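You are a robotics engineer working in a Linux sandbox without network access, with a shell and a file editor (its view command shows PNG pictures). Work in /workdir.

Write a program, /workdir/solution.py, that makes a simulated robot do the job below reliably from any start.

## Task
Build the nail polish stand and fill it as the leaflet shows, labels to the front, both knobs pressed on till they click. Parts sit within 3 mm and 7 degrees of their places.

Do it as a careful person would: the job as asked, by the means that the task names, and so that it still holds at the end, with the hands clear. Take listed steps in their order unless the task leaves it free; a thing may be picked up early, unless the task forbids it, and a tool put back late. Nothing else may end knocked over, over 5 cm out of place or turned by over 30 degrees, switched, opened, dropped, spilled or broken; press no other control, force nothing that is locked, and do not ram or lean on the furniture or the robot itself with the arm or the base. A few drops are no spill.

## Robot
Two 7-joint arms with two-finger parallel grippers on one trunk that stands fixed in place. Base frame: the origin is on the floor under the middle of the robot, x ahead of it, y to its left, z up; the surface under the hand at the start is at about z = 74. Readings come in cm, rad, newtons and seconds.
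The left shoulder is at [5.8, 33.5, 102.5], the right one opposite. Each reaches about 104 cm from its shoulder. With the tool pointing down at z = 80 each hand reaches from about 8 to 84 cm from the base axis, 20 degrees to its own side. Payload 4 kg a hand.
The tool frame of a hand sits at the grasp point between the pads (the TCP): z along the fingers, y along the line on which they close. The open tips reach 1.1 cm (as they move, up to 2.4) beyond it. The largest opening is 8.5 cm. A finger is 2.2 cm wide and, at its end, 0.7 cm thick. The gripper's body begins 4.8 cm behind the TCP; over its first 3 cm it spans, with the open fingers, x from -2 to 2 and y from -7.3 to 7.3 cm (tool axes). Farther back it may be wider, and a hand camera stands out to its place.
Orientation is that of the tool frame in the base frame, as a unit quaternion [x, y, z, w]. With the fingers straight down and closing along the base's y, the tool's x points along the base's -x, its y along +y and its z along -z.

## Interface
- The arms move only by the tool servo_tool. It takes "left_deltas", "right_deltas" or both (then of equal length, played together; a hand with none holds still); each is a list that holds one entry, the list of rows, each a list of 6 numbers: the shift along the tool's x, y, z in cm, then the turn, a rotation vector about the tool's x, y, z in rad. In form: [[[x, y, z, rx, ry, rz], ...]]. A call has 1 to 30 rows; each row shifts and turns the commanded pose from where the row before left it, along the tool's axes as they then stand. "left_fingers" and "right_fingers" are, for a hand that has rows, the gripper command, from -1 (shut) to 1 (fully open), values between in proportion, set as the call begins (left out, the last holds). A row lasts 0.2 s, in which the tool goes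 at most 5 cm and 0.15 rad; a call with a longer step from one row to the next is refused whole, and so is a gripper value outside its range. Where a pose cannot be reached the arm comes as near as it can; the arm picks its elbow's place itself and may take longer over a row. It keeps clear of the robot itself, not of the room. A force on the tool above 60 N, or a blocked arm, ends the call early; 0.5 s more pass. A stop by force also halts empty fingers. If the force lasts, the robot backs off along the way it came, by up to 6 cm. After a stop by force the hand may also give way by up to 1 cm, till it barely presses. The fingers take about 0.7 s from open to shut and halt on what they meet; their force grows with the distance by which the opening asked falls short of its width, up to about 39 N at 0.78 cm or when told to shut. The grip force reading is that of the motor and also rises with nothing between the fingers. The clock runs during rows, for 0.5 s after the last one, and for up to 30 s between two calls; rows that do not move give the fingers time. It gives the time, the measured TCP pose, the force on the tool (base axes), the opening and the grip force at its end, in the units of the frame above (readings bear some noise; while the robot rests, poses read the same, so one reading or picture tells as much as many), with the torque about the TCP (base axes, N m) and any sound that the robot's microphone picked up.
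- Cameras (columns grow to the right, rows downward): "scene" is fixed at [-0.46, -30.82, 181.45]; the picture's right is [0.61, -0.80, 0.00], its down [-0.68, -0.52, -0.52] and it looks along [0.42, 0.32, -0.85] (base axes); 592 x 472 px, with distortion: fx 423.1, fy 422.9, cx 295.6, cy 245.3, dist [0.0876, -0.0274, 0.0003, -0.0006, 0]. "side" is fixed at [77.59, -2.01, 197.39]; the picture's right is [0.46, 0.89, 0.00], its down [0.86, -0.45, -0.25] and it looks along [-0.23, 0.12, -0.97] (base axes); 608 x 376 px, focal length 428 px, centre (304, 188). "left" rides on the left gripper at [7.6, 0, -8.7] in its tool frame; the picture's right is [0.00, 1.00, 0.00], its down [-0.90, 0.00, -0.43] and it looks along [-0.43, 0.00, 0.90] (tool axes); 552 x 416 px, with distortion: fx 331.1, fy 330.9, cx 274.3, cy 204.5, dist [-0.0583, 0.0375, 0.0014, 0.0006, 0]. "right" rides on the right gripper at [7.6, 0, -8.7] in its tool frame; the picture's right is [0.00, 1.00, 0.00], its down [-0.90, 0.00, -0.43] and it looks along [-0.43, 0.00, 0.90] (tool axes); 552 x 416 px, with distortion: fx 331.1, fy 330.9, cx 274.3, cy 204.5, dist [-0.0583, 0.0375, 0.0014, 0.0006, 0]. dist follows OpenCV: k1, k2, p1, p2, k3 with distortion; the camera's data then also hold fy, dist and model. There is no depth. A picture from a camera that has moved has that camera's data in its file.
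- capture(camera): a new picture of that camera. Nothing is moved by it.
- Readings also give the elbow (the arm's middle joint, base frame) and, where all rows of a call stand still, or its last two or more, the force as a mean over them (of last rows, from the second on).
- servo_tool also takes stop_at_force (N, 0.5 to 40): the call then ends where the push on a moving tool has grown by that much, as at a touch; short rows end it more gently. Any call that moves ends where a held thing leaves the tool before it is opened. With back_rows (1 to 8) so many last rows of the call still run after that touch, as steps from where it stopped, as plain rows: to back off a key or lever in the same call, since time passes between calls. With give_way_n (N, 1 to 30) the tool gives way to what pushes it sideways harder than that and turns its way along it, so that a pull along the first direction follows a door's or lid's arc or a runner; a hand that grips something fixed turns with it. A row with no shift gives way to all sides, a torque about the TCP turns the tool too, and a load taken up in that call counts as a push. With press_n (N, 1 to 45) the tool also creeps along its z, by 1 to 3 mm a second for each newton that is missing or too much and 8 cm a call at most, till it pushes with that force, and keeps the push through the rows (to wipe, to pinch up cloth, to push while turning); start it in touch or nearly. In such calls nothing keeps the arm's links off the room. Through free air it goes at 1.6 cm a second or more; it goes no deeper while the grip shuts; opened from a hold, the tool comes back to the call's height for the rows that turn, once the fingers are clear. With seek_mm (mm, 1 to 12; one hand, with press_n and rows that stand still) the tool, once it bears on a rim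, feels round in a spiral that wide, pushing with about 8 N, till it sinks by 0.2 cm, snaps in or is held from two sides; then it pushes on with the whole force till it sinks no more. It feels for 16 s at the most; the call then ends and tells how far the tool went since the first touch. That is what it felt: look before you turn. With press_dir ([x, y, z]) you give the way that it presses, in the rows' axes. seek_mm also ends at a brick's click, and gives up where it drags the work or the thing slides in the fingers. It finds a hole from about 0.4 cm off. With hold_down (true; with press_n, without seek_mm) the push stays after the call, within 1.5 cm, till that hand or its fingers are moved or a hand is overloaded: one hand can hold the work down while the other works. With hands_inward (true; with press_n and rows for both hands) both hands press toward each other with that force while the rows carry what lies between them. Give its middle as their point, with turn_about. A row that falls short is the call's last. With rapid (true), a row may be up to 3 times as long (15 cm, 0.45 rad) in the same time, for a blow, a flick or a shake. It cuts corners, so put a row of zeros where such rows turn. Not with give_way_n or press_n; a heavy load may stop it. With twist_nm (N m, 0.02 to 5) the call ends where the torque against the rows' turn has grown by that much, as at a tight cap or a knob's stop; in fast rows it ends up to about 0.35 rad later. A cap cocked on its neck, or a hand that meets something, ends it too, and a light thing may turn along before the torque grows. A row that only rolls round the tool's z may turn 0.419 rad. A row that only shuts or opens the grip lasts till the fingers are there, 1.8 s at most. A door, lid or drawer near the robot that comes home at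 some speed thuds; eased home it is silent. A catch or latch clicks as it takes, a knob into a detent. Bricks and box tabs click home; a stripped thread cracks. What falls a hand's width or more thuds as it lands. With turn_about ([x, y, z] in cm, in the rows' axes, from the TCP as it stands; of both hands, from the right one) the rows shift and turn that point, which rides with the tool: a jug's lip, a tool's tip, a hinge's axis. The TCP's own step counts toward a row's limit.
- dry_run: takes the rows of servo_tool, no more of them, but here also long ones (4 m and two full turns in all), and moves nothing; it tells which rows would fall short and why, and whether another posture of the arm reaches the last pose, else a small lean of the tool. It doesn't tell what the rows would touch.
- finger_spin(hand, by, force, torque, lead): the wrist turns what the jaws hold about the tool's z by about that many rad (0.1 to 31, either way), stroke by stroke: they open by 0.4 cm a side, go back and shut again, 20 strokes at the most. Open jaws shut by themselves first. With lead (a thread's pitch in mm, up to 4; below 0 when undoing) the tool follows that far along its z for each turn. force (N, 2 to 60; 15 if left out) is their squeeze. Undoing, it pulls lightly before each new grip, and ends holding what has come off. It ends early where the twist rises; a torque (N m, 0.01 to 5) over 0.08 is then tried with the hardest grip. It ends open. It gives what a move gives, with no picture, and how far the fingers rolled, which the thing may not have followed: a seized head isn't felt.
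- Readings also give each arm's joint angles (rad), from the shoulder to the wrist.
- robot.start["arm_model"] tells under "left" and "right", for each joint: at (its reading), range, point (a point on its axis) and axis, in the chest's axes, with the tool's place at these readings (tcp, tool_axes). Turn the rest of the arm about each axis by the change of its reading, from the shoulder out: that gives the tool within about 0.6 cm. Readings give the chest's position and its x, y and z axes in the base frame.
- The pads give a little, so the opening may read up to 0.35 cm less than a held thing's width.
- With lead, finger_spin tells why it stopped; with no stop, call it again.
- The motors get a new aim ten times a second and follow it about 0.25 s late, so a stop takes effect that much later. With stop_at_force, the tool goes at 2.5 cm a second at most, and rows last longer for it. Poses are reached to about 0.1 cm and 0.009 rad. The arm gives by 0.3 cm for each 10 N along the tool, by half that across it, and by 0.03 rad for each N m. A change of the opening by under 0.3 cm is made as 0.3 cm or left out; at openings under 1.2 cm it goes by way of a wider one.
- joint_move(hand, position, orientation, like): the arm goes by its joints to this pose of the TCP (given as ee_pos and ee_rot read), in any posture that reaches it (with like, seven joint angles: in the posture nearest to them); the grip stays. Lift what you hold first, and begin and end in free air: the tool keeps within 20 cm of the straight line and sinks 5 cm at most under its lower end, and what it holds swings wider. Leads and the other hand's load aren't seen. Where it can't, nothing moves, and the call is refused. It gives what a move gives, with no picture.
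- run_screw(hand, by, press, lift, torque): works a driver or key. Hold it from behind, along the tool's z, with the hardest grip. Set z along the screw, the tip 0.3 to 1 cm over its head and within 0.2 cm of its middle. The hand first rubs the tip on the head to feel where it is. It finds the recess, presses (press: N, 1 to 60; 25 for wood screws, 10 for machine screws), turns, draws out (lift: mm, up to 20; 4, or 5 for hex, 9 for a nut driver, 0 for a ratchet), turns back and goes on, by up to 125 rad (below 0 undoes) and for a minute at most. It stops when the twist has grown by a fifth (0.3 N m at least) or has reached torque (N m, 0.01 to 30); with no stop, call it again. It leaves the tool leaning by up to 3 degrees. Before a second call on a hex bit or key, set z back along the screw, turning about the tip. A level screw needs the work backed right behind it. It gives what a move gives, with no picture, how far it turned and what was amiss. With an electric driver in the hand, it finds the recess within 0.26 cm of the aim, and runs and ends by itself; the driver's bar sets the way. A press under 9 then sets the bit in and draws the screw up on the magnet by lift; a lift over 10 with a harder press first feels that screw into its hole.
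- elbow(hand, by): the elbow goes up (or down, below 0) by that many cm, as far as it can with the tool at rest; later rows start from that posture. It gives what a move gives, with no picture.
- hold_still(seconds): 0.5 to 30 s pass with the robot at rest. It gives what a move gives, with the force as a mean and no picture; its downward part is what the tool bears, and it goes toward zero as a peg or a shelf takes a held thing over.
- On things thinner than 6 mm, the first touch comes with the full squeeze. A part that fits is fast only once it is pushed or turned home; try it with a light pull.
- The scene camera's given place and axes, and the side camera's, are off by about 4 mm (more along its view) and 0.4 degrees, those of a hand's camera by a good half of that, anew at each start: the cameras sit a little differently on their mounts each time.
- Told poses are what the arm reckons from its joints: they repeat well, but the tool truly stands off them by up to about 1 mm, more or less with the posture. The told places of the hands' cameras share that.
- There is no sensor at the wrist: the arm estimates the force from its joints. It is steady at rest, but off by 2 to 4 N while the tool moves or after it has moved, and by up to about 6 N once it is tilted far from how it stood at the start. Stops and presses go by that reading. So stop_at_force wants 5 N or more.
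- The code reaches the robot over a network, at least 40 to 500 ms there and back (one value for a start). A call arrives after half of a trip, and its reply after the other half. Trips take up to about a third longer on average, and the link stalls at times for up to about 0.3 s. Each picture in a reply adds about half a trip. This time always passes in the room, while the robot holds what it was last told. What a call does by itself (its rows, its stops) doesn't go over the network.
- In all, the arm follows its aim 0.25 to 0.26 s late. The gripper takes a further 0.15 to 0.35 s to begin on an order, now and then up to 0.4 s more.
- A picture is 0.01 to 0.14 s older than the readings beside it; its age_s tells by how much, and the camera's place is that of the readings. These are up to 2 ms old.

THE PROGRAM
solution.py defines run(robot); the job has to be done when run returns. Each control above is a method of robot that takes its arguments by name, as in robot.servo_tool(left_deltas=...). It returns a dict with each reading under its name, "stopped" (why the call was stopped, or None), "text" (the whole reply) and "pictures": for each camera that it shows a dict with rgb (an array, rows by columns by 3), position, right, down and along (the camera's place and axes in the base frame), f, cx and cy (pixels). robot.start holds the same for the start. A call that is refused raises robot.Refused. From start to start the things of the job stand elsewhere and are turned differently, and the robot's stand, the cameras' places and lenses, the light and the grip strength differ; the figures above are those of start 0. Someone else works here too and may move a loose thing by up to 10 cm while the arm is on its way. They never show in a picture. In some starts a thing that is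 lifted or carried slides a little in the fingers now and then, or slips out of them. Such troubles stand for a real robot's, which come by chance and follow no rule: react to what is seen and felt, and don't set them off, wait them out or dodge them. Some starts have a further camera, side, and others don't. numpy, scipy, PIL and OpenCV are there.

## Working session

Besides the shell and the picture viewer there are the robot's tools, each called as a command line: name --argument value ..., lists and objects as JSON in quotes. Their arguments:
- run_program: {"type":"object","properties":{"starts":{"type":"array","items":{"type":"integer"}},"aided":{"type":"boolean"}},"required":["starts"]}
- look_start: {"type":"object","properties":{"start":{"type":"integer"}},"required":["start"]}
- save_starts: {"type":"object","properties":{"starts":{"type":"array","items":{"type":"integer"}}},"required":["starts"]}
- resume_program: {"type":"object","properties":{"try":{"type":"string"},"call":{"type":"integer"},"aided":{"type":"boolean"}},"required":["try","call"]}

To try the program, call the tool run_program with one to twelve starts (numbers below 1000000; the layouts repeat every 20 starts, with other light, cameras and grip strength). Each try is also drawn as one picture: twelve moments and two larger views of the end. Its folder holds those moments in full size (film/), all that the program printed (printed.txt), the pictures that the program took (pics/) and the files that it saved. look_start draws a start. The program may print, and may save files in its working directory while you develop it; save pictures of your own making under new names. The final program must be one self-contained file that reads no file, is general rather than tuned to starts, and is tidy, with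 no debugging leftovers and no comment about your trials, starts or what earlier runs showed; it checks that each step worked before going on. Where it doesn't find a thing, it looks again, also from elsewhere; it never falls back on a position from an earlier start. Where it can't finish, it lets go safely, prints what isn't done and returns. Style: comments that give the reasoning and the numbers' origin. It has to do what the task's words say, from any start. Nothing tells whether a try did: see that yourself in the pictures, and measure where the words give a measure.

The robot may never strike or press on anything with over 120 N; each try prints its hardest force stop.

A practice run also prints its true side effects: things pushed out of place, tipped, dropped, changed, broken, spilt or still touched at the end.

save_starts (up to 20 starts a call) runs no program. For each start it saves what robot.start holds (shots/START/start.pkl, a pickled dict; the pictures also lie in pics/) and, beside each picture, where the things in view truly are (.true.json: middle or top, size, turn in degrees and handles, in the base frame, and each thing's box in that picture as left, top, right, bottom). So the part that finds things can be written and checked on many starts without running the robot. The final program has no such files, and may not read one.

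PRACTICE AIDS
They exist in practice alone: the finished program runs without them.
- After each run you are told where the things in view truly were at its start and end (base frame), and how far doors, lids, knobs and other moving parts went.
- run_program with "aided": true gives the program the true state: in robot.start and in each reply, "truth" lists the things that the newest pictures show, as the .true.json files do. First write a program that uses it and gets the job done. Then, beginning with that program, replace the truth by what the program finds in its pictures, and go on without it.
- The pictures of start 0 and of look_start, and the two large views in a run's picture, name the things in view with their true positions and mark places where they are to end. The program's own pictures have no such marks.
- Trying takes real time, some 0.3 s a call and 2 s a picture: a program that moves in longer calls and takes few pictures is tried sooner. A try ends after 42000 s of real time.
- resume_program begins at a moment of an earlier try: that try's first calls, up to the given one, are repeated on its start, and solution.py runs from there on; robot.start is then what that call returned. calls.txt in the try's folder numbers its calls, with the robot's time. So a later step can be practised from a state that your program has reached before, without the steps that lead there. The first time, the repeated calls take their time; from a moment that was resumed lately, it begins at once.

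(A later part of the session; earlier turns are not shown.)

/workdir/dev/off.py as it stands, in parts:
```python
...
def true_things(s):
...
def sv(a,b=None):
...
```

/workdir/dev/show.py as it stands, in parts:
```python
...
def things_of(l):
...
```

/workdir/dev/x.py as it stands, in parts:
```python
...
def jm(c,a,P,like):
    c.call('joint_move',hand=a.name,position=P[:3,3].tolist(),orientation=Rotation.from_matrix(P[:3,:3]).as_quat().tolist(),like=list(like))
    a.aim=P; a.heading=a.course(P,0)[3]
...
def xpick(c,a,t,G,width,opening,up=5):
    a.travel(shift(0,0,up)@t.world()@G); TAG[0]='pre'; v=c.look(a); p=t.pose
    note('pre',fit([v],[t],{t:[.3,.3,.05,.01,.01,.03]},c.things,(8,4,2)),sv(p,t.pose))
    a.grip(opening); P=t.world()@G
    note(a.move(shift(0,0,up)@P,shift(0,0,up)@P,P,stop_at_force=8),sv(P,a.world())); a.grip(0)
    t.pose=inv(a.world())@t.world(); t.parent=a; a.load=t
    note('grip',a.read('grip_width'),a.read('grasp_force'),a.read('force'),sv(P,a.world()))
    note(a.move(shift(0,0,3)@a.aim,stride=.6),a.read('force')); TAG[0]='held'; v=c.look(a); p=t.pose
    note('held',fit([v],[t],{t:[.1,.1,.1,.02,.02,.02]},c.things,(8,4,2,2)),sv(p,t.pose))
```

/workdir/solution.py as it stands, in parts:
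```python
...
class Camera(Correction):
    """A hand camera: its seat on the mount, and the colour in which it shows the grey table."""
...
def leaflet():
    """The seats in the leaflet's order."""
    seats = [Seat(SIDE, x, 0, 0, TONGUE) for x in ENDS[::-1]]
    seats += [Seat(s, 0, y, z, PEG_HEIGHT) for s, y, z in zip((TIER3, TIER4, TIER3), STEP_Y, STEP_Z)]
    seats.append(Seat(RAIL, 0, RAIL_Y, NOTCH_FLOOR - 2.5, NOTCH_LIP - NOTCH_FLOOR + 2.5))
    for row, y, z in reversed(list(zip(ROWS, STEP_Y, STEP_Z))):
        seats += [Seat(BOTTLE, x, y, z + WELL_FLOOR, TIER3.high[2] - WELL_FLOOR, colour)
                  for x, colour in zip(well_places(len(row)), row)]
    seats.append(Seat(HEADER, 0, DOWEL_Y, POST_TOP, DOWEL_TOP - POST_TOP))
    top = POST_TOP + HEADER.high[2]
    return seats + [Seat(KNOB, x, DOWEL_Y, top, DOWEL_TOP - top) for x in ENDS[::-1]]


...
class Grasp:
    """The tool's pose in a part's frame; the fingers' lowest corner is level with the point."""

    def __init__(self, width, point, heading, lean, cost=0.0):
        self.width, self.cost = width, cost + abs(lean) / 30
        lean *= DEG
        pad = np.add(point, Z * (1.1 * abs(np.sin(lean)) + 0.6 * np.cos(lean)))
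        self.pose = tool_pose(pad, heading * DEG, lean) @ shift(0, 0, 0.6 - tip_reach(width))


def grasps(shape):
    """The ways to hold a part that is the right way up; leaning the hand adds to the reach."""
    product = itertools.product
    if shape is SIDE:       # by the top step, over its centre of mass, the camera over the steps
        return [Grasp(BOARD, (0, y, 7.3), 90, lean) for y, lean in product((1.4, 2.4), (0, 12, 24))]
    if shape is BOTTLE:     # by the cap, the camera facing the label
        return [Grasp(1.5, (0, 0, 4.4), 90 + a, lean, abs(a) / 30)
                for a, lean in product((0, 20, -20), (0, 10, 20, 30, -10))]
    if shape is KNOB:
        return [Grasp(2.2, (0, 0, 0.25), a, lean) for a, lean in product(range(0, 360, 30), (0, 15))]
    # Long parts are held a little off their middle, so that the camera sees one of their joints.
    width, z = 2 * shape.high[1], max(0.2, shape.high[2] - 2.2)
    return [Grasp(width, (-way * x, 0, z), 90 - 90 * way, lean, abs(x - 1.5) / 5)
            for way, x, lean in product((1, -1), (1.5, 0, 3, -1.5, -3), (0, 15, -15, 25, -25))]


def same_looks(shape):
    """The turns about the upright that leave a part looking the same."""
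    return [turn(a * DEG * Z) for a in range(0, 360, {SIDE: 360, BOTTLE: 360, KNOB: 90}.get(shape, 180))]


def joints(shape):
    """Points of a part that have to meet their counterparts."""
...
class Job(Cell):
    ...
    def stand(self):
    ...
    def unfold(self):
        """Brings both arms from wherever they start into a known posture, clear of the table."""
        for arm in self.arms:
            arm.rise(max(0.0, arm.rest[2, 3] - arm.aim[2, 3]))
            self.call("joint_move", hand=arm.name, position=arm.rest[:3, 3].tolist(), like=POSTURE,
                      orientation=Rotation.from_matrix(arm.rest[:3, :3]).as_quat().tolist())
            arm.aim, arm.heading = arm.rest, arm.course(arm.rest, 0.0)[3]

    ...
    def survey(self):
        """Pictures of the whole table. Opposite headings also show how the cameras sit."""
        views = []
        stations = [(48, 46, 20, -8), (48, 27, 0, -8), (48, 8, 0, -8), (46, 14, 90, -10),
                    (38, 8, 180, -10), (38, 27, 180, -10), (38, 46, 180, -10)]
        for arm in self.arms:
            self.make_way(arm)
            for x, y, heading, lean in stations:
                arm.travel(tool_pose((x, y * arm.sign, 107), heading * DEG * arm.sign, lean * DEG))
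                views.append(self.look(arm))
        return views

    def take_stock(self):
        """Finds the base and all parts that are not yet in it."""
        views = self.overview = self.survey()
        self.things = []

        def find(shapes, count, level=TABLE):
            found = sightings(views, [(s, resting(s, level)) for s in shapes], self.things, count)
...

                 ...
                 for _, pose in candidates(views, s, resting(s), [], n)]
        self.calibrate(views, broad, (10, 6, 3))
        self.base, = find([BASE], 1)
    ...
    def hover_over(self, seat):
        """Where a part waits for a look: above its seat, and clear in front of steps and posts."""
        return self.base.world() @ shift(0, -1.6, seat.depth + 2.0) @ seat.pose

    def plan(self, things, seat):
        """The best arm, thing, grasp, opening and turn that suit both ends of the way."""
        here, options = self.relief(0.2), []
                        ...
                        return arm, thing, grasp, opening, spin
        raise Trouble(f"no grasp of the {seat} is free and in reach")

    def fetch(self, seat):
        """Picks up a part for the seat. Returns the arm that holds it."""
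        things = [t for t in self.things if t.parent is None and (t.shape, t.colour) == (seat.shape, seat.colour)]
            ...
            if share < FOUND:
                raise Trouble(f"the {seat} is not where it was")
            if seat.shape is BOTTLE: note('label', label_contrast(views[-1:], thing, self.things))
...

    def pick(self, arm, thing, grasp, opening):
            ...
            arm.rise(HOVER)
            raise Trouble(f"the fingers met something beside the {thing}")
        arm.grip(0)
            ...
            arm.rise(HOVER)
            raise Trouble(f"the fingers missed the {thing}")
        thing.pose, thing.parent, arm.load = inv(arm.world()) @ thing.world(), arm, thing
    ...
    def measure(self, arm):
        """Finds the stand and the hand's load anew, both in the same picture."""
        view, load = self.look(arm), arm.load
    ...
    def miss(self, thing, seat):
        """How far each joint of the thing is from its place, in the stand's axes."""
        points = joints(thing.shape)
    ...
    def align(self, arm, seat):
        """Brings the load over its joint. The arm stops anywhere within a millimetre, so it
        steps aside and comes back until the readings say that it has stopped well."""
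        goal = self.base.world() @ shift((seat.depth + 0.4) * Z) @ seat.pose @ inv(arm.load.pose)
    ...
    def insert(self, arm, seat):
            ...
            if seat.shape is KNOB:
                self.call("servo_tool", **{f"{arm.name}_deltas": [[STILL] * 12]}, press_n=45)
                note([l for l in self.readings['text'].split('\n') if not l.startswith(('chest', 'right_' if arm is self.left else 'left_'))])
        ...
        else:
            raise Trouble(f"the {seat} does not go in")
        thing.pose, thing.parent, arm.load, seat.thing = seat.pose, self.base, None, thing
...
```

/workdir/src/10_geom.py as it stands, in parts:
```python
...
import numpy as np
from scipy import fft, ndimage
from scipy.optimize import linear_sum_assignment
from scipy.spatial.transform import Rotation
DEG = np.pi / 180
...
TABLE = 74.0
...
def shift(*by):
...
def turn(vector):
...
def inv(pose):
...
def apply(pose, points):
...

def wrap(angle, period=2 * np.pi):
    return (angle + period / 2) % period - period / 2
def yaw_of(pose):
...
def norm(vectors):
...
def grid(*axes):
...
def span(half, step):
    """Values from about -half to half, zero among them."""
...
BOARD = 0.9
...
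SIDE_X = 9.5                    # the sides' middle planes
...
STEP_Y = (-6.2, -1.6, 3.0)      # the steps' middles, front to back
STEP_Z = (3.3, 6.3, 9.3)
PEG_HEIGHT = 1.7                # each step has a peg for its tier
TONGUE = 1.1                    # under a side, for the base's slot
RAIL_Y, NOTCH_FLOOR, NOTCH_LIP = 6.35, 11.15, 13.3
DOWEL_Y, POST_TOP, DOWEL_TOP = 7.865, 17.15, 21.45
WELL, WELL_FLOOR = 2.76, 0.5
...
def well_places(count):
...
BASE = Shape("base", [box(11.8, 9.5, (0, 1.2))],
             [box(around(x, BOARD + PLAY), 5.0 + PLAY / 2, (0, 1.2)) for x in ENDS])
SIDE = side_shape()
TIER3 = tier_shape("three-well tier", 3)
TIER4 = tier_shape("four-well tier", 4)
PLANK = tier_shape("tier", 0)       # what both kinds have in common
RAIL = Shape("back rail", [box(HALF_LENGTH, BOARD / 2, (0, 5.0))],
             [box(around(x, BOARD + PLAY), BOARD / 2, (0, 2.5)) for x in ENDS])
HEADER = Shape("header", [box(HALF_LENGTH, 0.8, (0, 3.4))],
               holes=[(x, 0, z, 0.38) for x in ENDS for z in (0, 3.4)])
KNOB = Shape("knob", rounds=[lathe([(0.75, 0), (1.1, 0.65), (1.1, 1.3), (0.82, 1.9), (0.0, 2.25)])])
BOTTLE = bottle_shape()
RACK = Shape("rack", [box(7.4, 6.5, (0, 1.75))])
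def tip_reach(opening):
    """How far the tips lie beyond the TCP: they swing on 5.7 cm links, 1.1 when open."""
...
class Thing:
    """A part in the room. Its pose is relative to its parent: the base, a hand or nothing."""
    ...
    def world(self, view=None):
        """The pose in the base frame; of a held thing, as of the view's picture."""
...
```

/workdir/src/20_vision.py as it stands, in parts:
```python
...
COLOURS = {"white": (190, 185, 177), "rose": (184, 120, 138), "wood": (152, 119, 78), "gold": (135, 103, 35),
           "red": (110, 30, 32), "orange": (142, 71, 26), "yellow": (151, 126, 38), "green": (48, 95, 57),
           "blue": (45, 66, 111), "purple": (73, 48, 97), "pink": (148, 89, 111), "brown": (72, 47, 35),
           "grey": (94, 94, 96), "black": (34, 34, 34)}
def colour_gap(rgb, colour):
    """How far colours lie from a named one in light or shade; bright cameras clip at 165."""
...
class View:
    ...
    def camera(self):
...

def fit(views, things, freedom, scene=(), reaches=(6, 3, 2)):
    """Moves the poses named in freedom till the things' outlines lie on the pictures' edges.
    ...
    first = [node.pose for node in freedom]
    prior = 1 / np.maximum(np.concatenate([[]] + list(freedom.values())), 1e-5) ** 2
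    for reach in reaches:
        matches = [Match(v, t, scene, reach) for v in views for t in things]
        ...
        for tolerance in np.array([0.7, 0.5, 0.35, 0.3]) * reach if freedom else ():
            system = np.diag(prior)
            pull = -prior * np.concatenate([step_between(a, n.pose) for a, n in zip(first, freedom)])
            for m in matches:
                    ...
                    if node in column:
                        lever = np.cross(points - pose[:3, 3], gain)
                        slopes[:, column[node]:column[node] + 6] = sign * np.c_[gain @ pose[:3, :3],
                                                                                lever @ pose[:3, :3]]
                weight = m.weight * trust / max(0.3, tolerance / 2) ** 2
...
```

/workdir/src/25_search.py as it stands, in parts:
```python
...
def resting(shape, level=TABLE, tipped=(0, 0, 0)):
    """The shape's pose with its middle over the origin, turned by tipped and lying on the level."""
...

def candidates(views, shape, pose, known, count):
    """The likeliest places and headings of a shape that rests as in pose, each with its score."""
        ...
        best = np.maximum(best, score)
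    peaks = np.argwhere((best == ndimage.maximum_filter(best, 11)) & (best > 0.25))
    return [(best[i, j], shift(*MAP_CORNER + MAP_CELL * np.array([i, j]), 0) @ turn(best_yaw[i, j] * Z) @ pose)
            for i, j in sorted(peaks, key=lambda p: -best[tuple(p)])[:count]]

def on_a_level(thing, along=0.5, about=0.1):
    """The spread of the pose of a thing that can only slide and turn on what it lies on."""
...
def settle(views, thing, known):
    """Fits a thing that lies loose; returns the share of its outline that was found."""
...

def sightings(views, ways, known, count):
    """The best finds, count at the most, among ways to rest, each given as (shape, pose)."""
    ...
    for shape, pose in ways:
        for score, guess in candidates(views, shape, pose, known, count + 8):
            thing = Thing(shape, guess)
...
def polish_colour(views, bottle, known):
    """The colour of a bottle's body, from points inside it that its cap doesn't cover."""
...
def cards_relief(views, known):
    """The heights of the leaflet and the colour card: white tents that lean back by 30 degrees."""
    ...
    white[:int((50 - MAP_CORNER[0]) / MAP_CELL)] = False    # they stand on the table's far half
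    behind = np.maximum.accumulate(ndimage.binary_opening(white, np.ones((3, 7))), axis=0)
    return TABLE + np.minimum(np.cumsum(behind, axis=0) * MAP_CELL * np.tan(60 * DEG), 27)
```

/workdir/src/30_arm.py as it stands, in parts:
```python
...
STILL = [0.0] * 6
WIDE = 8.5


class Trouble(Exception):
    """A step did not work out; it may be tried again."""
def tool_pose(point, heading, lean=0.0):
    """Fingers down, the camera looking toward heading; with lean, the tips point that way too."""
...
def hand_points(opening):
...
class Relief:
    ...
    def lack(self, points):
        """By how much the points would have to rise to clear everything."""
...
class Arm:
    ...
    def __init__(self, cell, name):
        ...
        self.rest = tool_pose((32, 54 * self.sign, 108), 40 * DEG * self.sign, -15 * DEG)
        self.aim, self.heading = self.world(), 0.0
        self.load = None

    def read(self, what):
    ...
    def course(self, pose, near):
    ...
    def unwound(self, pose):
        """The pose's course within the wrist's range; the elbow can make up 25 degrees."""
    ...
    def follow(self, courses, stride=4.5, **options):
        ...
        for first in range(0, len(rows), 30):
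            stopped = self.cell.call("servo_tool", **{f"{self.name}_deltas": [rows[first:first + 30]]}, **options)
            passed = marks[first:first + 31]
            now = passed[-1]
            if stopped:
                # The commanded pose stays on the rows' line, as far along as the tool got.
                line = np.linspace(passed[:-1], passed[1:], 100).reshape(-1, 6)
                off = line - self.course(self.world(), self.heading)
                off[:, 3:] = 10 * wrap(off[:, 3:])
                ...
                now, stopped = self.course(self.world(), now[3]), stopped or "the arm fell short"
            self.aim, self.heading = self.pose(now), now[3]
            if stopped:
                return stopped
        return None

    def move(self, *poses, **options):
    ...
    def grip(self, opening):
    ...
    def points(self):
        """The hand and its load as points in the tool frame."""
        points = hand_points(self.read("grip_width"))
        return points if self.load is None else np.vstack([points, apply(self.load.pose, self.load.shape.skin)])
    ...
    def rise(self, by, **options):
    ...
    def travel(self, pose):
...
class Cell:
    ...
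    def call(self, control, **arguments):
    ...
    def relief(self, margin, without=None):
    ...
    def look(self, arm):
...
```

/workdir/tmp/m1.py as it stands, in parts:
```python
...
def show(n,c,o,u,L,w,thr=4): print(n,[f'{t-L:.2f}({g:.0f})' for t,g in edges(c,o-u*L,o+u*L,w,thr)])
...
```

View /workdir/tmp/a.png

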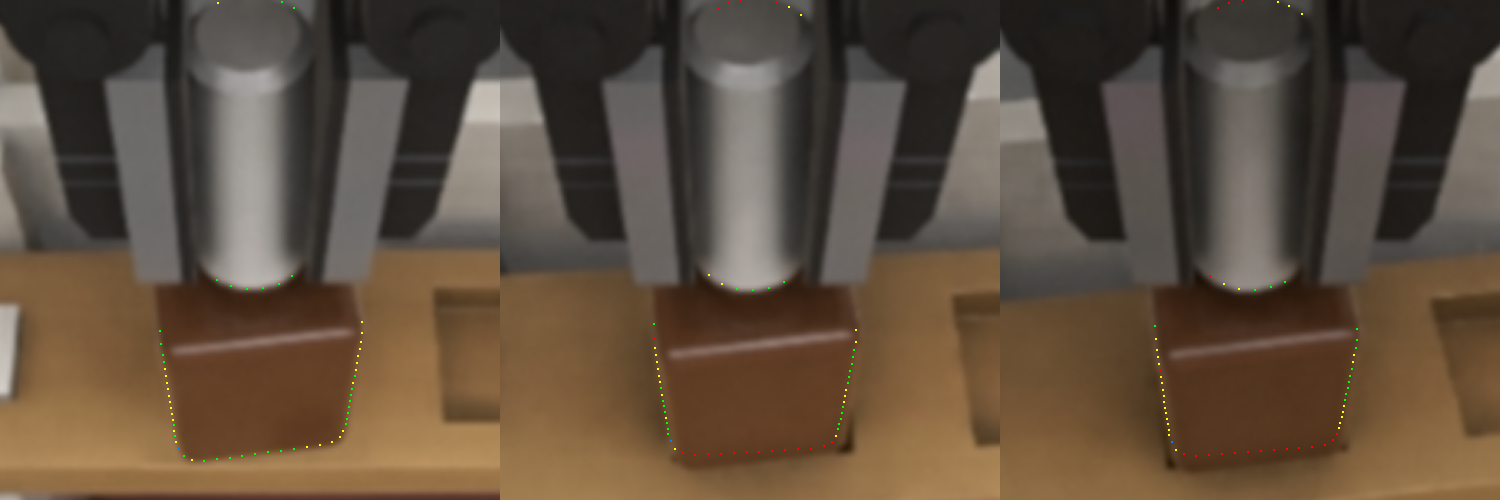

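```bash
cd /workdir && python3 - <<'E'
import re
def sub(f,a,b):
    s=open(f).read(); assert s.count(a)==1,(f,a,s.count(a)); open(f,'w').write(s.replace(a,b))
g='src/10_geom.py'
sub(g,"from scipy import fft, ndimage\n","from scipy import fft, linalg, ndimage\n")
sub(g,'''def wrap(angle''','''def lever(arm):
    """Turns a small shift and turn of one point into that of a point that lies arm farther."""
    return np.block([[np.eye(3), np.cross(np.eye(3), arm).T], [np.zeros((3, 3)), np.eye(3)]])


def wrap(angle''')
v='src/20_vision.py'
sub(v,'''def fit(views''','''def spread_about(frame, spread):
    """A spread of shifts and turns along a frame's axes, for the thing in which that frame lies."""
    return lever(-frame[:3, 3]) @ np.kron(np.eye(2), frame[:3, :3]) * spread


def fit(views''')
sub(v,'''    prior = 1 / np.maximum(np.concatenate([[]] + list(freedom.values())), 1e-5) ** 2
''','''    spreads = [np.diag(s) if np.ndim(s) == 1 else s for s in freedom.values()]
    prior = linalg.block_diag(*[np.linalg.inv(s @ s.T + 1e-10 * np.eye(6)) for s in spreads])
''')
sub(v,'''            system = np.diag(prior)
            pull = -prior * np''','''            system = prior.copy()
            pull = -prior @ np''')
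sub(v,'''                        lever = np.cross(points - pose[:3, 3], gain)
                        slopes[:, column[node]:column[node] + 6] = sign * np.c_[gain @ pose[:3, :3],
                                                                                lever @ pose[:3, :3]]''','''                        swing = np.cross(points - pose[:3, 3], gain)
                        slopes[:, column[node]:column[node] + 6] = sign * np.c_[gain @ pose[:3, :3],
                                                                                swing @ pose[:3, :3]]''')
s='src/25_search.py'
sub(s,"def candidates(views, shape, pose, known, count):","def candidates(views, shape, pose, known, area):")
sub(s,'''(best > 0.25))''','''(best > 0.25) & area)''')
sub(s,"key=lambda p: -best[tuple(p)])[:count]]","key=lambda p: -best[tuple(p)])]")
sub(s,"def sightings(views, ways, known, count):","def sightings(views, ways, known, area, count):")
sub(s,"candidates(views, shape, pose, known, count + 8):","candidates(views, shape, pose, known, area)[:2 * count + 6]:")
sub(s,'''    behind = np.maximum.accumulate(ndimage.binary_opening(white, np.ones((3, 7))), axis=0)
''','''    white = ndimage.binary_closing(ndimage.binary_opening(white, np.ones((3, 4))), np.ones((3, 41)))
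    behind = np.maximum.accumulate(ndimage.binary_opening(white, np.ones((3, 10))), axis=0)
''')
a='src/30_arm.py'
sub(a,'''WIDE = 8.5
''','''WIDE = 8.5
SCATTER = np.diag([0.04] * 3 + [0.003] * 3) ** 2    # of where a tool comes to rest about its aim
''')
sub(a,'''        self.aim, self.heading = self.world(), 0.0
        self.load = None
''','''        self.aim, self.heading, self.doubt = self.world(), 0.0, SCATTER
        self.load = None
''')
sub(a,'''            self.aim, self.heading = self.pose(now), now[3]
            if stopped:
                return stopped
        return None
''','''            way = now[:3] - passed[0, :3]
            self.doubt = lever(way) @ self.doubt @ lever(way).T + SCATTER * (norm(way) / 50 + bool(stopped))
            self.aim, self.heading = self.pose(now), now[3]
            if stopped:
                return stopped
        return None

    def reckon(self):
        """Corrects the aim by the reading in free air. Rows are relative, so their errors add up."""
        here = self.world()
        off = np.r_[(here - self.aim)[:3, 3], Rotation.from_matrix(here[:3, :3] @ self.aim[:3, :3].T).as_rotvec()]
        gain = self.doubt @ np.linalg.inv(self.doubt + SCATTER)
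        off, at = gain @ off, self.aim[:3, 3]
        self.aim = shift(at + off[:3]) @ turn(off[3:]) @ shift(-at) @ self.aim
        self.doubt = self.doubt - gain @ self.doubt
''')
sub(a,'''        if stopped:
            raise Trouble(stopped)
''','''        if stopped:
            raise Trouble(stopped)
        self.reckon()
''')
E
cat > src/40_task.py <<'E'
# ---------------------------------------------------------------- the leaflet

# Seen from the front, from left to right; the bottom row first.
ROWS = (("red", "orange", "yellow"), ("green", "blue", "purple", "pink"), ("brown", "grey", "black"))


class Seat:
    """A part's place in the stand; depth is how far above it the part first meets its bearers."""

    def __init__(self, shape, place, depth, bearers=(), colour=None):
        self.shape, self.depth, self.bearers, self.colour = shape, depth, bearers, colour
        self.pose = shift(place) @ shift(0, 0, BASE.high[2] - TONGUE)
        self.thing = None
        # Two points of the part that have to meet their counterparts.
        half = {SIDE: (0, 5.0), BOTTLE: (1.0, 1.0), KNOB: (0, 0)}.get(shape, (SIDE_X, 0))
        self.joints = np.outer((1, -1), (*half, 0))

    def __str__(self):
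        return str(Thing(self.shape, self.pose, self.colour))

    def actual(self):
        """The place as the bearers really stand, which have some play in their own joints."""
        if not self.bearers:
            return self.pose
        a, b = [apply(s.thing.pose @ inv(s.pose), point) - point for s, point in
                zip((self.bearers[0], self.bearers[-1]), apply(self.pose, self.joints + self.depth * Z))]
        twist = np.cross(self.joints[0], a - b)[2] / (2 * norm(self.joints[0]) ** 2 + 1e-9)
        return shift((a + b) / 2 * (1, 1, 0)) @ self.pose @ turn(twist * Z)


def leaflet():
    """The seats in the leaflet's order."""
    sides = [Seat(SIDE, (x, 0, 0), TONGUE) for x in (SIDE_X, -SIDE_X)]
    tiers = [Seat(shape, (0, y, z), PEG_HEIGHT, sides) for shape, y, z in zip((TIER3, TIER4, TIER3), STEP_Y, STEP_Z)]
    rail = Seat(RAIL, (0, RAIL_Y, NOTCH_FLOOR - 2.5), NOTCH_LIP - NOTCH_FLOOR + 2.5, sides)
    bottles = [Seat(BOTTLE, (x, STEP_Y[i], STEP_Z[i] + WELL_FLOOR), TIER3.high[2] - WELL_FLOOR, [tiers[i]], colour)
               for i in (2, 1, 0) for x, colour in zip(well_places(len(ROWS[i])), ROWS[i])]
    header = Seat(HEADER, (0, DOWEL_Y, POST_TOP), DOWEL_TOP - POST_TOP, sides)
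    top = POST_TOP + HEADER.high[2]
    knobs = [Seat(KNOB, (side.pose[0, 3], DOWEL_Y, top), DOWEL_TOP - top, [side]) for side in sides]
    return [*sides, *tiers, rail, *bottles, header, *knobs]


# ---------------------------------------------------------------- grasps

class Grasp:
    """The tool's pose in a part's frame; the fingers' lowest corner is level with the point."""

    def __init__(self, width, point, heading, lean, cost=0.0):
        self.width, self.cost = width, cost + abs(lean) / 30
        lean *= DEG
        self.pads = tool_pose(np.add(point, Z * (1.1 * abs(np.sin(lean)) + 0.6 * np.cos(lean))), heading * DEG, lean)
        self.pose = self.pads @ shift(0, 0, 0.6 - tip_reach(width))


def grasps(shape):
    """The ways to hold a part that is the right way up; leaning the hand adds to the reach."""
    product = itertools.product
    if shape is SIDE:       # by the top step, over its centre of mass, the camera over the steps
        return [Grasp(BOARD, (0, 2.6, 7.3), 90, lean) for lean in (10, 20, 30)] + [Grasp(BOARD, (0, 1.4, 7.3), 90, 0, 1)]
    if shape is BOTTLE:     # by the cap, the camera facing the label
        return [Grasp(1.5, (0, 0, 4.4), 90 + a, lean, abs(a) / 30)
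                for a, lean in product((7.5, -7.5, 22.5, -22.5), (0, 10, 20, 30, -10, -20))]
    if shape is KNOB:
        return [Grasp(2.2, (0, 0, 0.25), a, lean) for a, lean in product(range(0, 360, 30), (0, 15))]
    # Long parts are held a little off their middle, so that the camera sees one of their joints.
    width, z = 2 * shape.high[1], max(0.2, shape.high[2] - 2.2)
    return [Grasp(width, (-way * x, 0, z), 90 - 90 * way, lean, abs(x - 1.5) / 5)
            for way, x, lean in product((1, -1), (1.5, 0, 3, -1.5, -3), (0, 15, -15, 25, -25))]


def same_looks(shape):
    """The turns about the upright that leave a part looking the same."""
    return [turn(a * DEG * Z) for a in range(0, 360, {SIDE: 360, BOTTLE: 360, KNOB: 90}.get(shape, 180))]


def label_evidence(views, bottle, known):
    """Above 0 where the pictures show a label on the bottle's front, below 0 where they show none.

    The label, 1.15 to 2.9 cm up, is compared with the polish over and under it, which has the
    same light, in the channel where the polish is darkest. Print and blur leave at least three
    tenths of the contrast between white and polish; gloss on a bare face gives two at the most.
    """
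    channel = np.argmin(COLOURS[bottle.colour])
    full = np.log(COLOURS["white"][channel] / COLOURS[bottle.colour][channel])
    points, evidence = grid(span(0.6, 0.15), [-1.3], (0.65, 3.22, 1.5, 1.75, 2.0, 2.25, 2.5)), 0.0
    for view in views:
        eye = apply(inv(bottle.world(view)), view.camera()[:3, 3]) - (0, -1.3, 2.0)
        pixels_per_cm = view.focal[0] * -eye[1] / norm(eye) ** 2
        colours = view.colours(apply(bottle.world(view), points), known)
        if pixels_per_cm > 2 and len(colours) == len(points):
            rows = colours[:, channel].reshape(-1, 7).mean(0) + 1
            contrast = np.log(rows[2:].mean() / rows[:2].mean()) / full
            evidence += (pixels_per_cm - 1.5) * np.clip(contrast / 0.22 - 1, -1, 1)
    return evidence


# ---------------------------------------------------------------- the job

HOVER = 7.0         # above a grasp, the camera sees the whole part between the open fingers
TOUCH = 8.0         # N; the force reading wanders by up to 4 N in free air
FOUND = 0.6         # share of a thing's outline that has to lie on edges
POSTURE = [-1.05, 0.4, -0.6, 1.37, 0.18, 1.7, 2.9]      # at rest: elbow up and a little out


def lookout(thing, grasp):
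    """Where the hand looks at a thing before it takes it; a label shows better from farther back."""
    return shift(HOVER * Z) @ thing.world() @ shift(0, -3.0 * (thing.shape is BOTTLE), 0) @ grasp.pose


class Job(Cell):
    def __init__(self, robot):
        super().__init__(robot)
        self.seats = leaflet()
        self.base = None
        self.overview = []

    def frame(self):
        """The boards that are already in the stand."""
        return [s.thing for s in self.seats if s.thing and s.shape not in (BOTTLE, KNOB)]

    # ------------------------------------------------------------ finding things

    def unfold(self):
        """Brings both arms from wherever they start into a known posture, clear of the table."""
        for arm in self.arms:
            arm.rise(max(0.0, arm.rest[2, 3] - arm.aim[2, 3]))
            self.call("joint_move", hand=arm.name, position=arm.rest[:3, 3].tolist(), like=POSTURE,
                      orientation=Rotation.from_matrix(arm.rest[:3, :3]).as_quat().tolist())
            arm.aim, arm.heading, arm.doubt = arm.world(), arm.course(arm.rest, 0.0)[3], SCATTER

    def make_way(self, arm):
        for other in self.arms:
            if other is not arm and norm(other.aim[:3, 3] - other.rest[:3, 3]) > 1:
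                other.travel(other.rest)

    def survey(self):
        """Pictures of the whole table. Opposite headings also show how the cameras sit."""
        views = []
        stations = [(48, 46, 20, -8), (48, 27, 0, -8), (48, 8, 0, -8), (46, 14, 90, -10),
                    (38, 8, 180, -10), (38, 27, 180, -10), (38, 46, 180, -10)]
        for arm in self.arms:
            self.make_way(arm)
            for x, y, heading, lean in stations:
                arm.travel(tool_pose((x, y * arm.sign, 107), heading * DEG * arm.sign, lean * DEG))
                views.append(self.look(arm))
        return views

    def take_stock(self):
        """Finds the base and all parts that are not yet in it."""
        views = self.overview = self.survey()
        self.things = []

        def find(shapes, count, level=TABLE):
            found = sightings(views, [(s, resting(s, level)) for s in shapes], self.things, self.cards <= TABLE, count)
            self.things += found
            return found

        # Broad parts can be found with the cameras as told, and then show how these really sit.
        broad = [Thing(s, pose) for s, n in ((BASE, 1), (PLANK, 3))
                 for _, pose in candidates(views, s, resting(s), [], True)[:n]]
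        self.calibrate(views, broad, (10, 6, 3))
        self.base, = find([BASE], 1)
        find([HEADER], 1)
        find([TIER3, TIER4], 3)
        racked = find([SIDE], 2, TABLE + 0.7) + find([RAIL], 1, TABLE + 0.5)
        middle = np.mean([t.pose[:3, 3] for t in racked], axis=0)
        self.calibrate(views, self.things, (4, 2, 2))
        self.things.append(Thing(RACK, shift(*middle[:2], TABLE) @ turn(yaw_of(racked[0].pose) * Z)))
        self.cards = cards_relief(views, self.things)
        bottles = find([BOTTLE], 10)
        find([KNOB], 2)
        names = [c for row in ROWS for c in row]
        colours = np.array([polish_colour(views, b, self.things) for b in bottles])
        for name, i in zip(*linear_sum_assignment([colour_gap(colours, n) for n in names])):
            bottles[i].colour = names[name]
        # The base fits either way round: its front is taken to face the robot, or else the left.
        if self.base.pose[:3, 1] @ (X - 0.6 * Y) < 0:
            self.base.pose = self.base.pose @ turn(np.pi * Z)

    def calibrate(self, views, things, reaches):
        freedom = {t: on_a_level(t) for t in things}
        freedom.update({v.mount: [0.3] * 3 + [0.006] * 3 for v in views})
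        freedom.update({v.sway: [0.03] * 3 + [0.0005] * 3 for v in views})
        shares = fit(views, things, freedom, things, reaches)
        note('calibrate', np.array(shares), *[sv(m.pose) for m in self.mounts.values()])

    # ------------------------------------------------------------ picking up

    def hover_over(self, seat):
        """Where a part waits for a look: above its seat, and clear in front of steps and posts."""
        return self.base.world() @ shift(0, -1.6, seat.depth + 2.0) @ seat.pose

    def plan(self, things, seat):
        """The best arm, thing, grasp, opening and turn that suit both ends of the way."""
        here, options = self.relief(0.2), []
        for arm, thing, grasp, spin in itertools.product(self.arms, things, grasps(seat.shape), same_looks(seat.shape)):
            start, end = thing.world() @ grasp.pose, self.base.world() @ seat.pose @ spin @ grasp.pose
            strain = max(map(arm.strain, (start, lookout(thing, grasp), end, shift((seat.depth + 4) * Z) @ end)))
            if strain < 1:
                turning = abs(arm.unwound(start)[3] - arm.unwound(end)[3])
                cost = grasp.cost + 10 * max(0, strain - 0.92) + turning / 10 + norm((start - end)[:3, 3]) / 100
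                options.append((cost + norm((start - arm.aim)[:3, 3]) / 200, arm, thing, grasp, spin))
        for _, arm, thing, grasp, spin in sorted(options, key=lambda o: o[0]):
            end = self.base.world() @ seat.pose @ spin @ grasp.pose
            if here.lack(apply(end, hand_points(grasp.width + 1.0))) < 0:
                for opening in grasp.width + np.array([1.8, 1.2, 0.7]):
                    if here.lack(apply(thing.world() @ grasp.pose, hand_points(opening))) < 0:
                        return arm, thing, grasp, opening, spin
        raise Trouble(f"no grasp of the {seat} is free and in reach")

    def face_label(self, views, bottle):
        """Turns the bottle's frame so that its front is the face most likely to bear the label."""
        others = [t for t in self.things if t is not bottle]
        faces = [Thing(BOTTLE, bottle.pose @ turn(a * DEG * Z), bottle.colour) for a in (0, 90, 180, 270)]
        note('faces', np.array([label_evidence(views, f, others) for f in faces]))
        # Among faces not yet seen, the one toward the robot is the easiest to look at.
        best = max(faces, key=lambda f: label_evidence(views, f, others) + 0.1 * f.pose[0, 1])
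        bottle.pose = best.pose
        return best is faces[0] and label_evidence(views, best, others) > 0.7

    def fetch(self, seat):
        """Picks up a part for the seat. Returns the arm that holds it."""
        things = [t for t in self.things if t.parent is None and (t.shape, t.colour) == (seat.shape, seat.colour)]
        if not things:
            raise Trouble(f"the {seat} is not to be seen")
        views = list(self.overview)
        if seat.shape is BOTTLE:
            self.face_label(views, things[0])
        for _ in range(6):
            arm, thing, grasp, opening, spin = self.plan(things, seat)
            self.make_way(arm)
            arm.travel(lookout(thing, grasp))
            views.append(self.look(arm))
            before = thing.pose
            share = settle(views[-1:], thing, self.things)
            note('pre', arm.name, round(share, 2), sv(before, thing.pose), 'grasp', grasp.pose[:3, 3], grasp.pose[:3, 2], opening)
            if share < FOUND:
                raise Trouble(f"the {seat} is not where it was")
            if seat.shape is not BOTTLE or self.face_label(views, thing):
                break
        else:
            raise Trouble(f"the {seat} shows no label")
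        self.pick(arm, thing, grasp, opening)
        thing.pose = arm.hold = thing.pose @ inv(spin)
        return arm

    def pick(self, arm, thing, grasp, opening):
        pose = thing.world() @ grasp.pose
        arm.grip(opening)
        arm.move(shift(HOVER * Z) @ pose)
        arm.reckon()
        if arm.move(pose, stride=0.5, stop_at_force=TOUCH):
            arm.rise(HOVER)
            raise Trouble(f"the fingers met something beside the {thing}")
        w = arm.world()
        arm.grip(0)
        note('grip', arm.read('grip_width'), arm.read('grasp_force'), sv(pose, w), sv(w, arm.world())[:3], arm.read('force'))
        if abs(arm.read("grip_width") - grasp.width) > 0.4:
            arm.grip(opening)
            arm.rise(HOVER)
            raise Trouble(f"the fingers missed the {thing}")
        thing.pose, thing.parent, arm.load = inv(arm.world()) @ thing.world(), arm, thing
        if arm.rise(2.0, stride=0.5):
            raise Trouble(f"the {thing} did not come up")

    # ------------------------------------------------------------ putting in

    def fit_stand(self, view):
        """Follows the stand, which slides easily, and the play of its boards."""
        b = self.base.pose
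        freedom = {t: [0.02] * 3 + [0.002, 0.008 if t.shape is SIDE else 0.002, 0.002] for t in self.frame()}
        freedom[self.base] = [0.3, 0.3, 0.04, 0.001, 0.001, 0.03]
        shares = fit([view], list(freedom), freedom, self.things, (6, 3, 2))
        note('  stand', np.round(shares, 2), sv(b, self.base.pose)[[0, 1, 2, 5]], 'lean', np.array([sv(s.pose, s.thing.pose)[4] for s in self.seats[:2] if s.thing]))

    def fit_load(self, view, arm):
        """Finds how the load lies in the fingers; it swings most easily about the line between the pads."""
        load = arm.load
        pads = shift(0, 0, tip_reach(arm.read("grip_width")) - 0.6)
        spread = {BOTTLE: [0.1, 0.1, 0.05, 0.01, 0.05, 0.15], KNOB: [0.2, 0.1, 0.03, 0.003, 0.003, 0.003]}
        spread = spread_about(inv(arm.hold) @ pads, spread.get(load.shape, [0.1, 0.1, 0.05, 0.01, 0.02, 0.02]))
        load.pose = arm.hold
        share, = fit([view], [load], {load: spread}, self.things, (10, 5, 3, 2))
        note('  load', round(share, 2), sv(inv(pads) @ load.pose @ inv(arm.hold) @ pads), round(label_evidence([view], load, []), 1) if load.shape is BOTTLE else '')

    def measure(self, arm):
        """Finds the stand and the hand's load anew, both in the same picture."""
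        view = self.look(arm)
        self.fit_stand(view)
        self.fit_load(view, arm)

    def miss(self, thing, seat):
        """How far each joint of the thing is from its place, in the stand's axes."""
        return apply(inv(self.base.world() @ seat.actual()) @ thing.world(), seat.joints) - seat.joints

    def align(self, arm, seat):
        """Brings the load over its joint. The arm stops anywhere within a millimetre, so it
        steps aside and comes back until the readings say that it has stopped well."""
        goal = self.base.world() @ shift((seat.depth + 0.35) * Z) @ seat.actual() @ inv(arm.load.pose)
        front = -self.base.world()[:3, 1]
        for attempt in range(16):
            aside = shift(0.5 * front + 0.4 * Z) @ goal @ turn(np.sin(attempt * np.arange(2, 5)) * DEG)
            above = shift(0.4 * Z) @ goal
            stopped = arm.move(aside, above, above, goal, stride=1.0)
            if stopped:
                raise Trouble(stopped)
            arm.reckon()
            miss = np.abs(self.miss(arm.load, seat)[:, :2]).max()
            note('    align', round(miss, 3), sv(goal, arm.world()))
            if miss < 0.03 + 0.002 * attempt:
                return

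    def insert(self, arm, seat):
        thing = arm.load
        arm.travel(self.hover_over(seat) @ inv(thing.pose))
        for attempt in range(6):
            self.measure(arm)
            self.align(arm, seat)
            high = self.miss(thing, seat)[:, 2].mean()
            f = arm.read('force')
            stopped = arm.rise(-high, stride=0.2, stop_at_force=TOUCH)
            note('lowered', (stopped or '')[:25], self.miss(thing, seat).ravel(), np.subtract(arm.read('force'), f), arm.read('moment'))
            self.measure(arm)
            note('SEEN', self.miss(thing, seat).ravel())
            if seat.shape is KNOB:
                self.call("servo_tool", **{f"{arm.name}_deltas": [[STILL] * 12]}, press_n=45)
                note([l for l in self.readings['text'].split('\n') if not l.startswith(('chest', 'right_' if arm is self.left else 'left_'))])
                arm.aim = arm.world()
                self.measure(arm)
                note('PRESSED', self.miss(thing, seat).ravel())
            if self.miss(thing, seat)[:, 2].max() < 0.3:
                break
            arm.rise(high - self.miss(thing, seat)[:, 2].min() + 0.5, stride=0.5)
        else:
            raise Trouble(f"the {seat} does not go in")
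        thing.pose, thing.parent, arm.load, seat.thing = seat.actual(), self.base, None, thing
        arm.grip(arm.read("grip_width") + 1.0)
        arm.rise(HOVER, stride=1.5)
        arm.grip(WIDE)
        view = self.look(arm)
        self.fit_stand(view)
        share, = fit([view], [thing], {thing: [0.05] * 3 + [0.01] * 3}, self.things)
        note('PLACED', seat, attempt, round(share, 2), sv(seat.pose, thing.pose), self.readings['clock'])

    def work(self):
        self.unfold()
        self.take_stock()
        for seat in self.seats:
            note('==', seat)
            self.insert(self.fetch(seat), seat)
        self.make_way(None)


def run(robot):
    Job(robot).work()
E
cat > dev/plantest.py <<'E'
# planner on recorded surveys (or truth where there is none)
exec(open('/workdir/dev/show.py').read().split("if __name__")[0])
import os
def note(*a): pass
class R: start={f'{n}_{k}':v for n in('left','right') for k,v in(('ee_pos',[40,0,100]),('ee_rot',[0,1,0,0]),('grip_width',8.5))}
def stocked(d):
    j=Job(R); c=d+'/stock.pkl'
    if os.path.exists(c) and 'fresh' not in sys.argv: T,j.cards=pickle.load(open(c,'rb')); j.things=things_of(T); j.base=j.things[0]
    else:
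        V,j.mounts=load(d+'/log.pkl'); j.survey=lambda:V[:14]; j.take_stock(); pickle.dump(([(t.shape.name,t.colour,t.pose,None) for t in j.things],j.cards),open(c,'wb'))
    for t in true_things(int(d.split('start')[1])):
        for u in j.things:
            if t.shape is u.shape is BOTTLE and norm(t.middle()-u.middle())<1: u.pose=t.pose
    for a in j.arms: a.aim=a.rest
    return j
if __name__=='__main__':
  for d in sorted(sum([glob.glob(f'/workdir/runs/{r}*') for r in sys.argv[1:]],[])):
    j=stocked(d); o=[]
    for seat in j.seats:
        T=[t for t in j.things if t.parent is None and (t.shape,t.colour)==(seat.shape,seat.colour)]
        try:
            a,t,g,op,sp=j.plan(T,seat); o.append(f'{a.name[0]}{np.arccos(-g.pose[2,2]-1e-9)/DEG*np.sign(-g.pose[2,0]):.0f}'+'*'*int((1.9-op+g.width)/.55))
            for b in j.arms: b.aim=b.rest
            a.aim=j.base.pose@seat.pose@sp@g.pose
        except Trouble: t=T[0]; o.append(f'[{seat}]')
        t.pose,t.parent,seat.thing=seat.pose,j.base,t
    print(d.split('start')[1],len(j.things),*o)
E
time python3 dev/plantest.py 011 012 013 fresh
```

```text
0 21 l10 l10 r0 r0 r15 l0 l0 l0 l0 l0 l0 r0 r0 r0 r0 r0 l0 l15 l0
21 21 l10 l10 r0 r0 r0 r0 r0 r0 r10 r0 r0 r0 r-10 r10 r0 l0 l15 r0 l15
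22 21 l10 l10 r0 r0 r0 l0 l0 l0 l0 l0 l0 r0 r0 r0 r0 r0 l0 l15 l0
23 21 r10 r10 r0 r0 r0 l0 [brown bottle] r0 r-10 r0 l10 r0 r-10 r0 r0 r-10 l0 l0 r0
26 21 r10 l10 r0 r0 r0 r-15 r0 r0 r0 r0 l0 r0 r0 r0 r0 r0 l25 r0 r15
29 21 l10 l10 r0 r0 [three-well tier] l0 l0 l0 l0 l0 l0 r0 l0 l0 l0 l0 l0 l15 l0
30 21 l10 l10 r0 r0 r0 l0 [brown bottle] l0 l0 l0 r0 r-10 r0 r0 r0 r0 l0 l0 l0
32 21 r10 r10 r0** r0 r0 r0 r0 r0 r-20 r0 r0 r0 r-10 r0 r0 r-10 l0 l0 r0
34 21 l10 l10 r0 r0 r15** l0 l0 l0 l0 l0 l0 r0 r0 r0 r0 r0 l15 r15 l15
36 21 l10 l10 l0 r0* r0 l0 l0 l0 l0 l0 l0 r0 r0 r-10 l0 l0 l0 l0 l15
37 21 l10 l10 r0 r0 r0 l0 r0 r0 r0 l0 l0 r0 r-10 r-10 r0 r0 l0* l0 l15
39 21 l10 l20 r0** r0 r0 l0 r-10 r0 r0 r-20 r-10 r0 r0 r-10 r-10 r0 l15 l0 r15
real	3m32.727s
user	4m45.877s
sys	0m1.706s
```

```bash
cd /workdir
cat src/*.py dev/aid.py > solution.py
```

```text
(no output)
```

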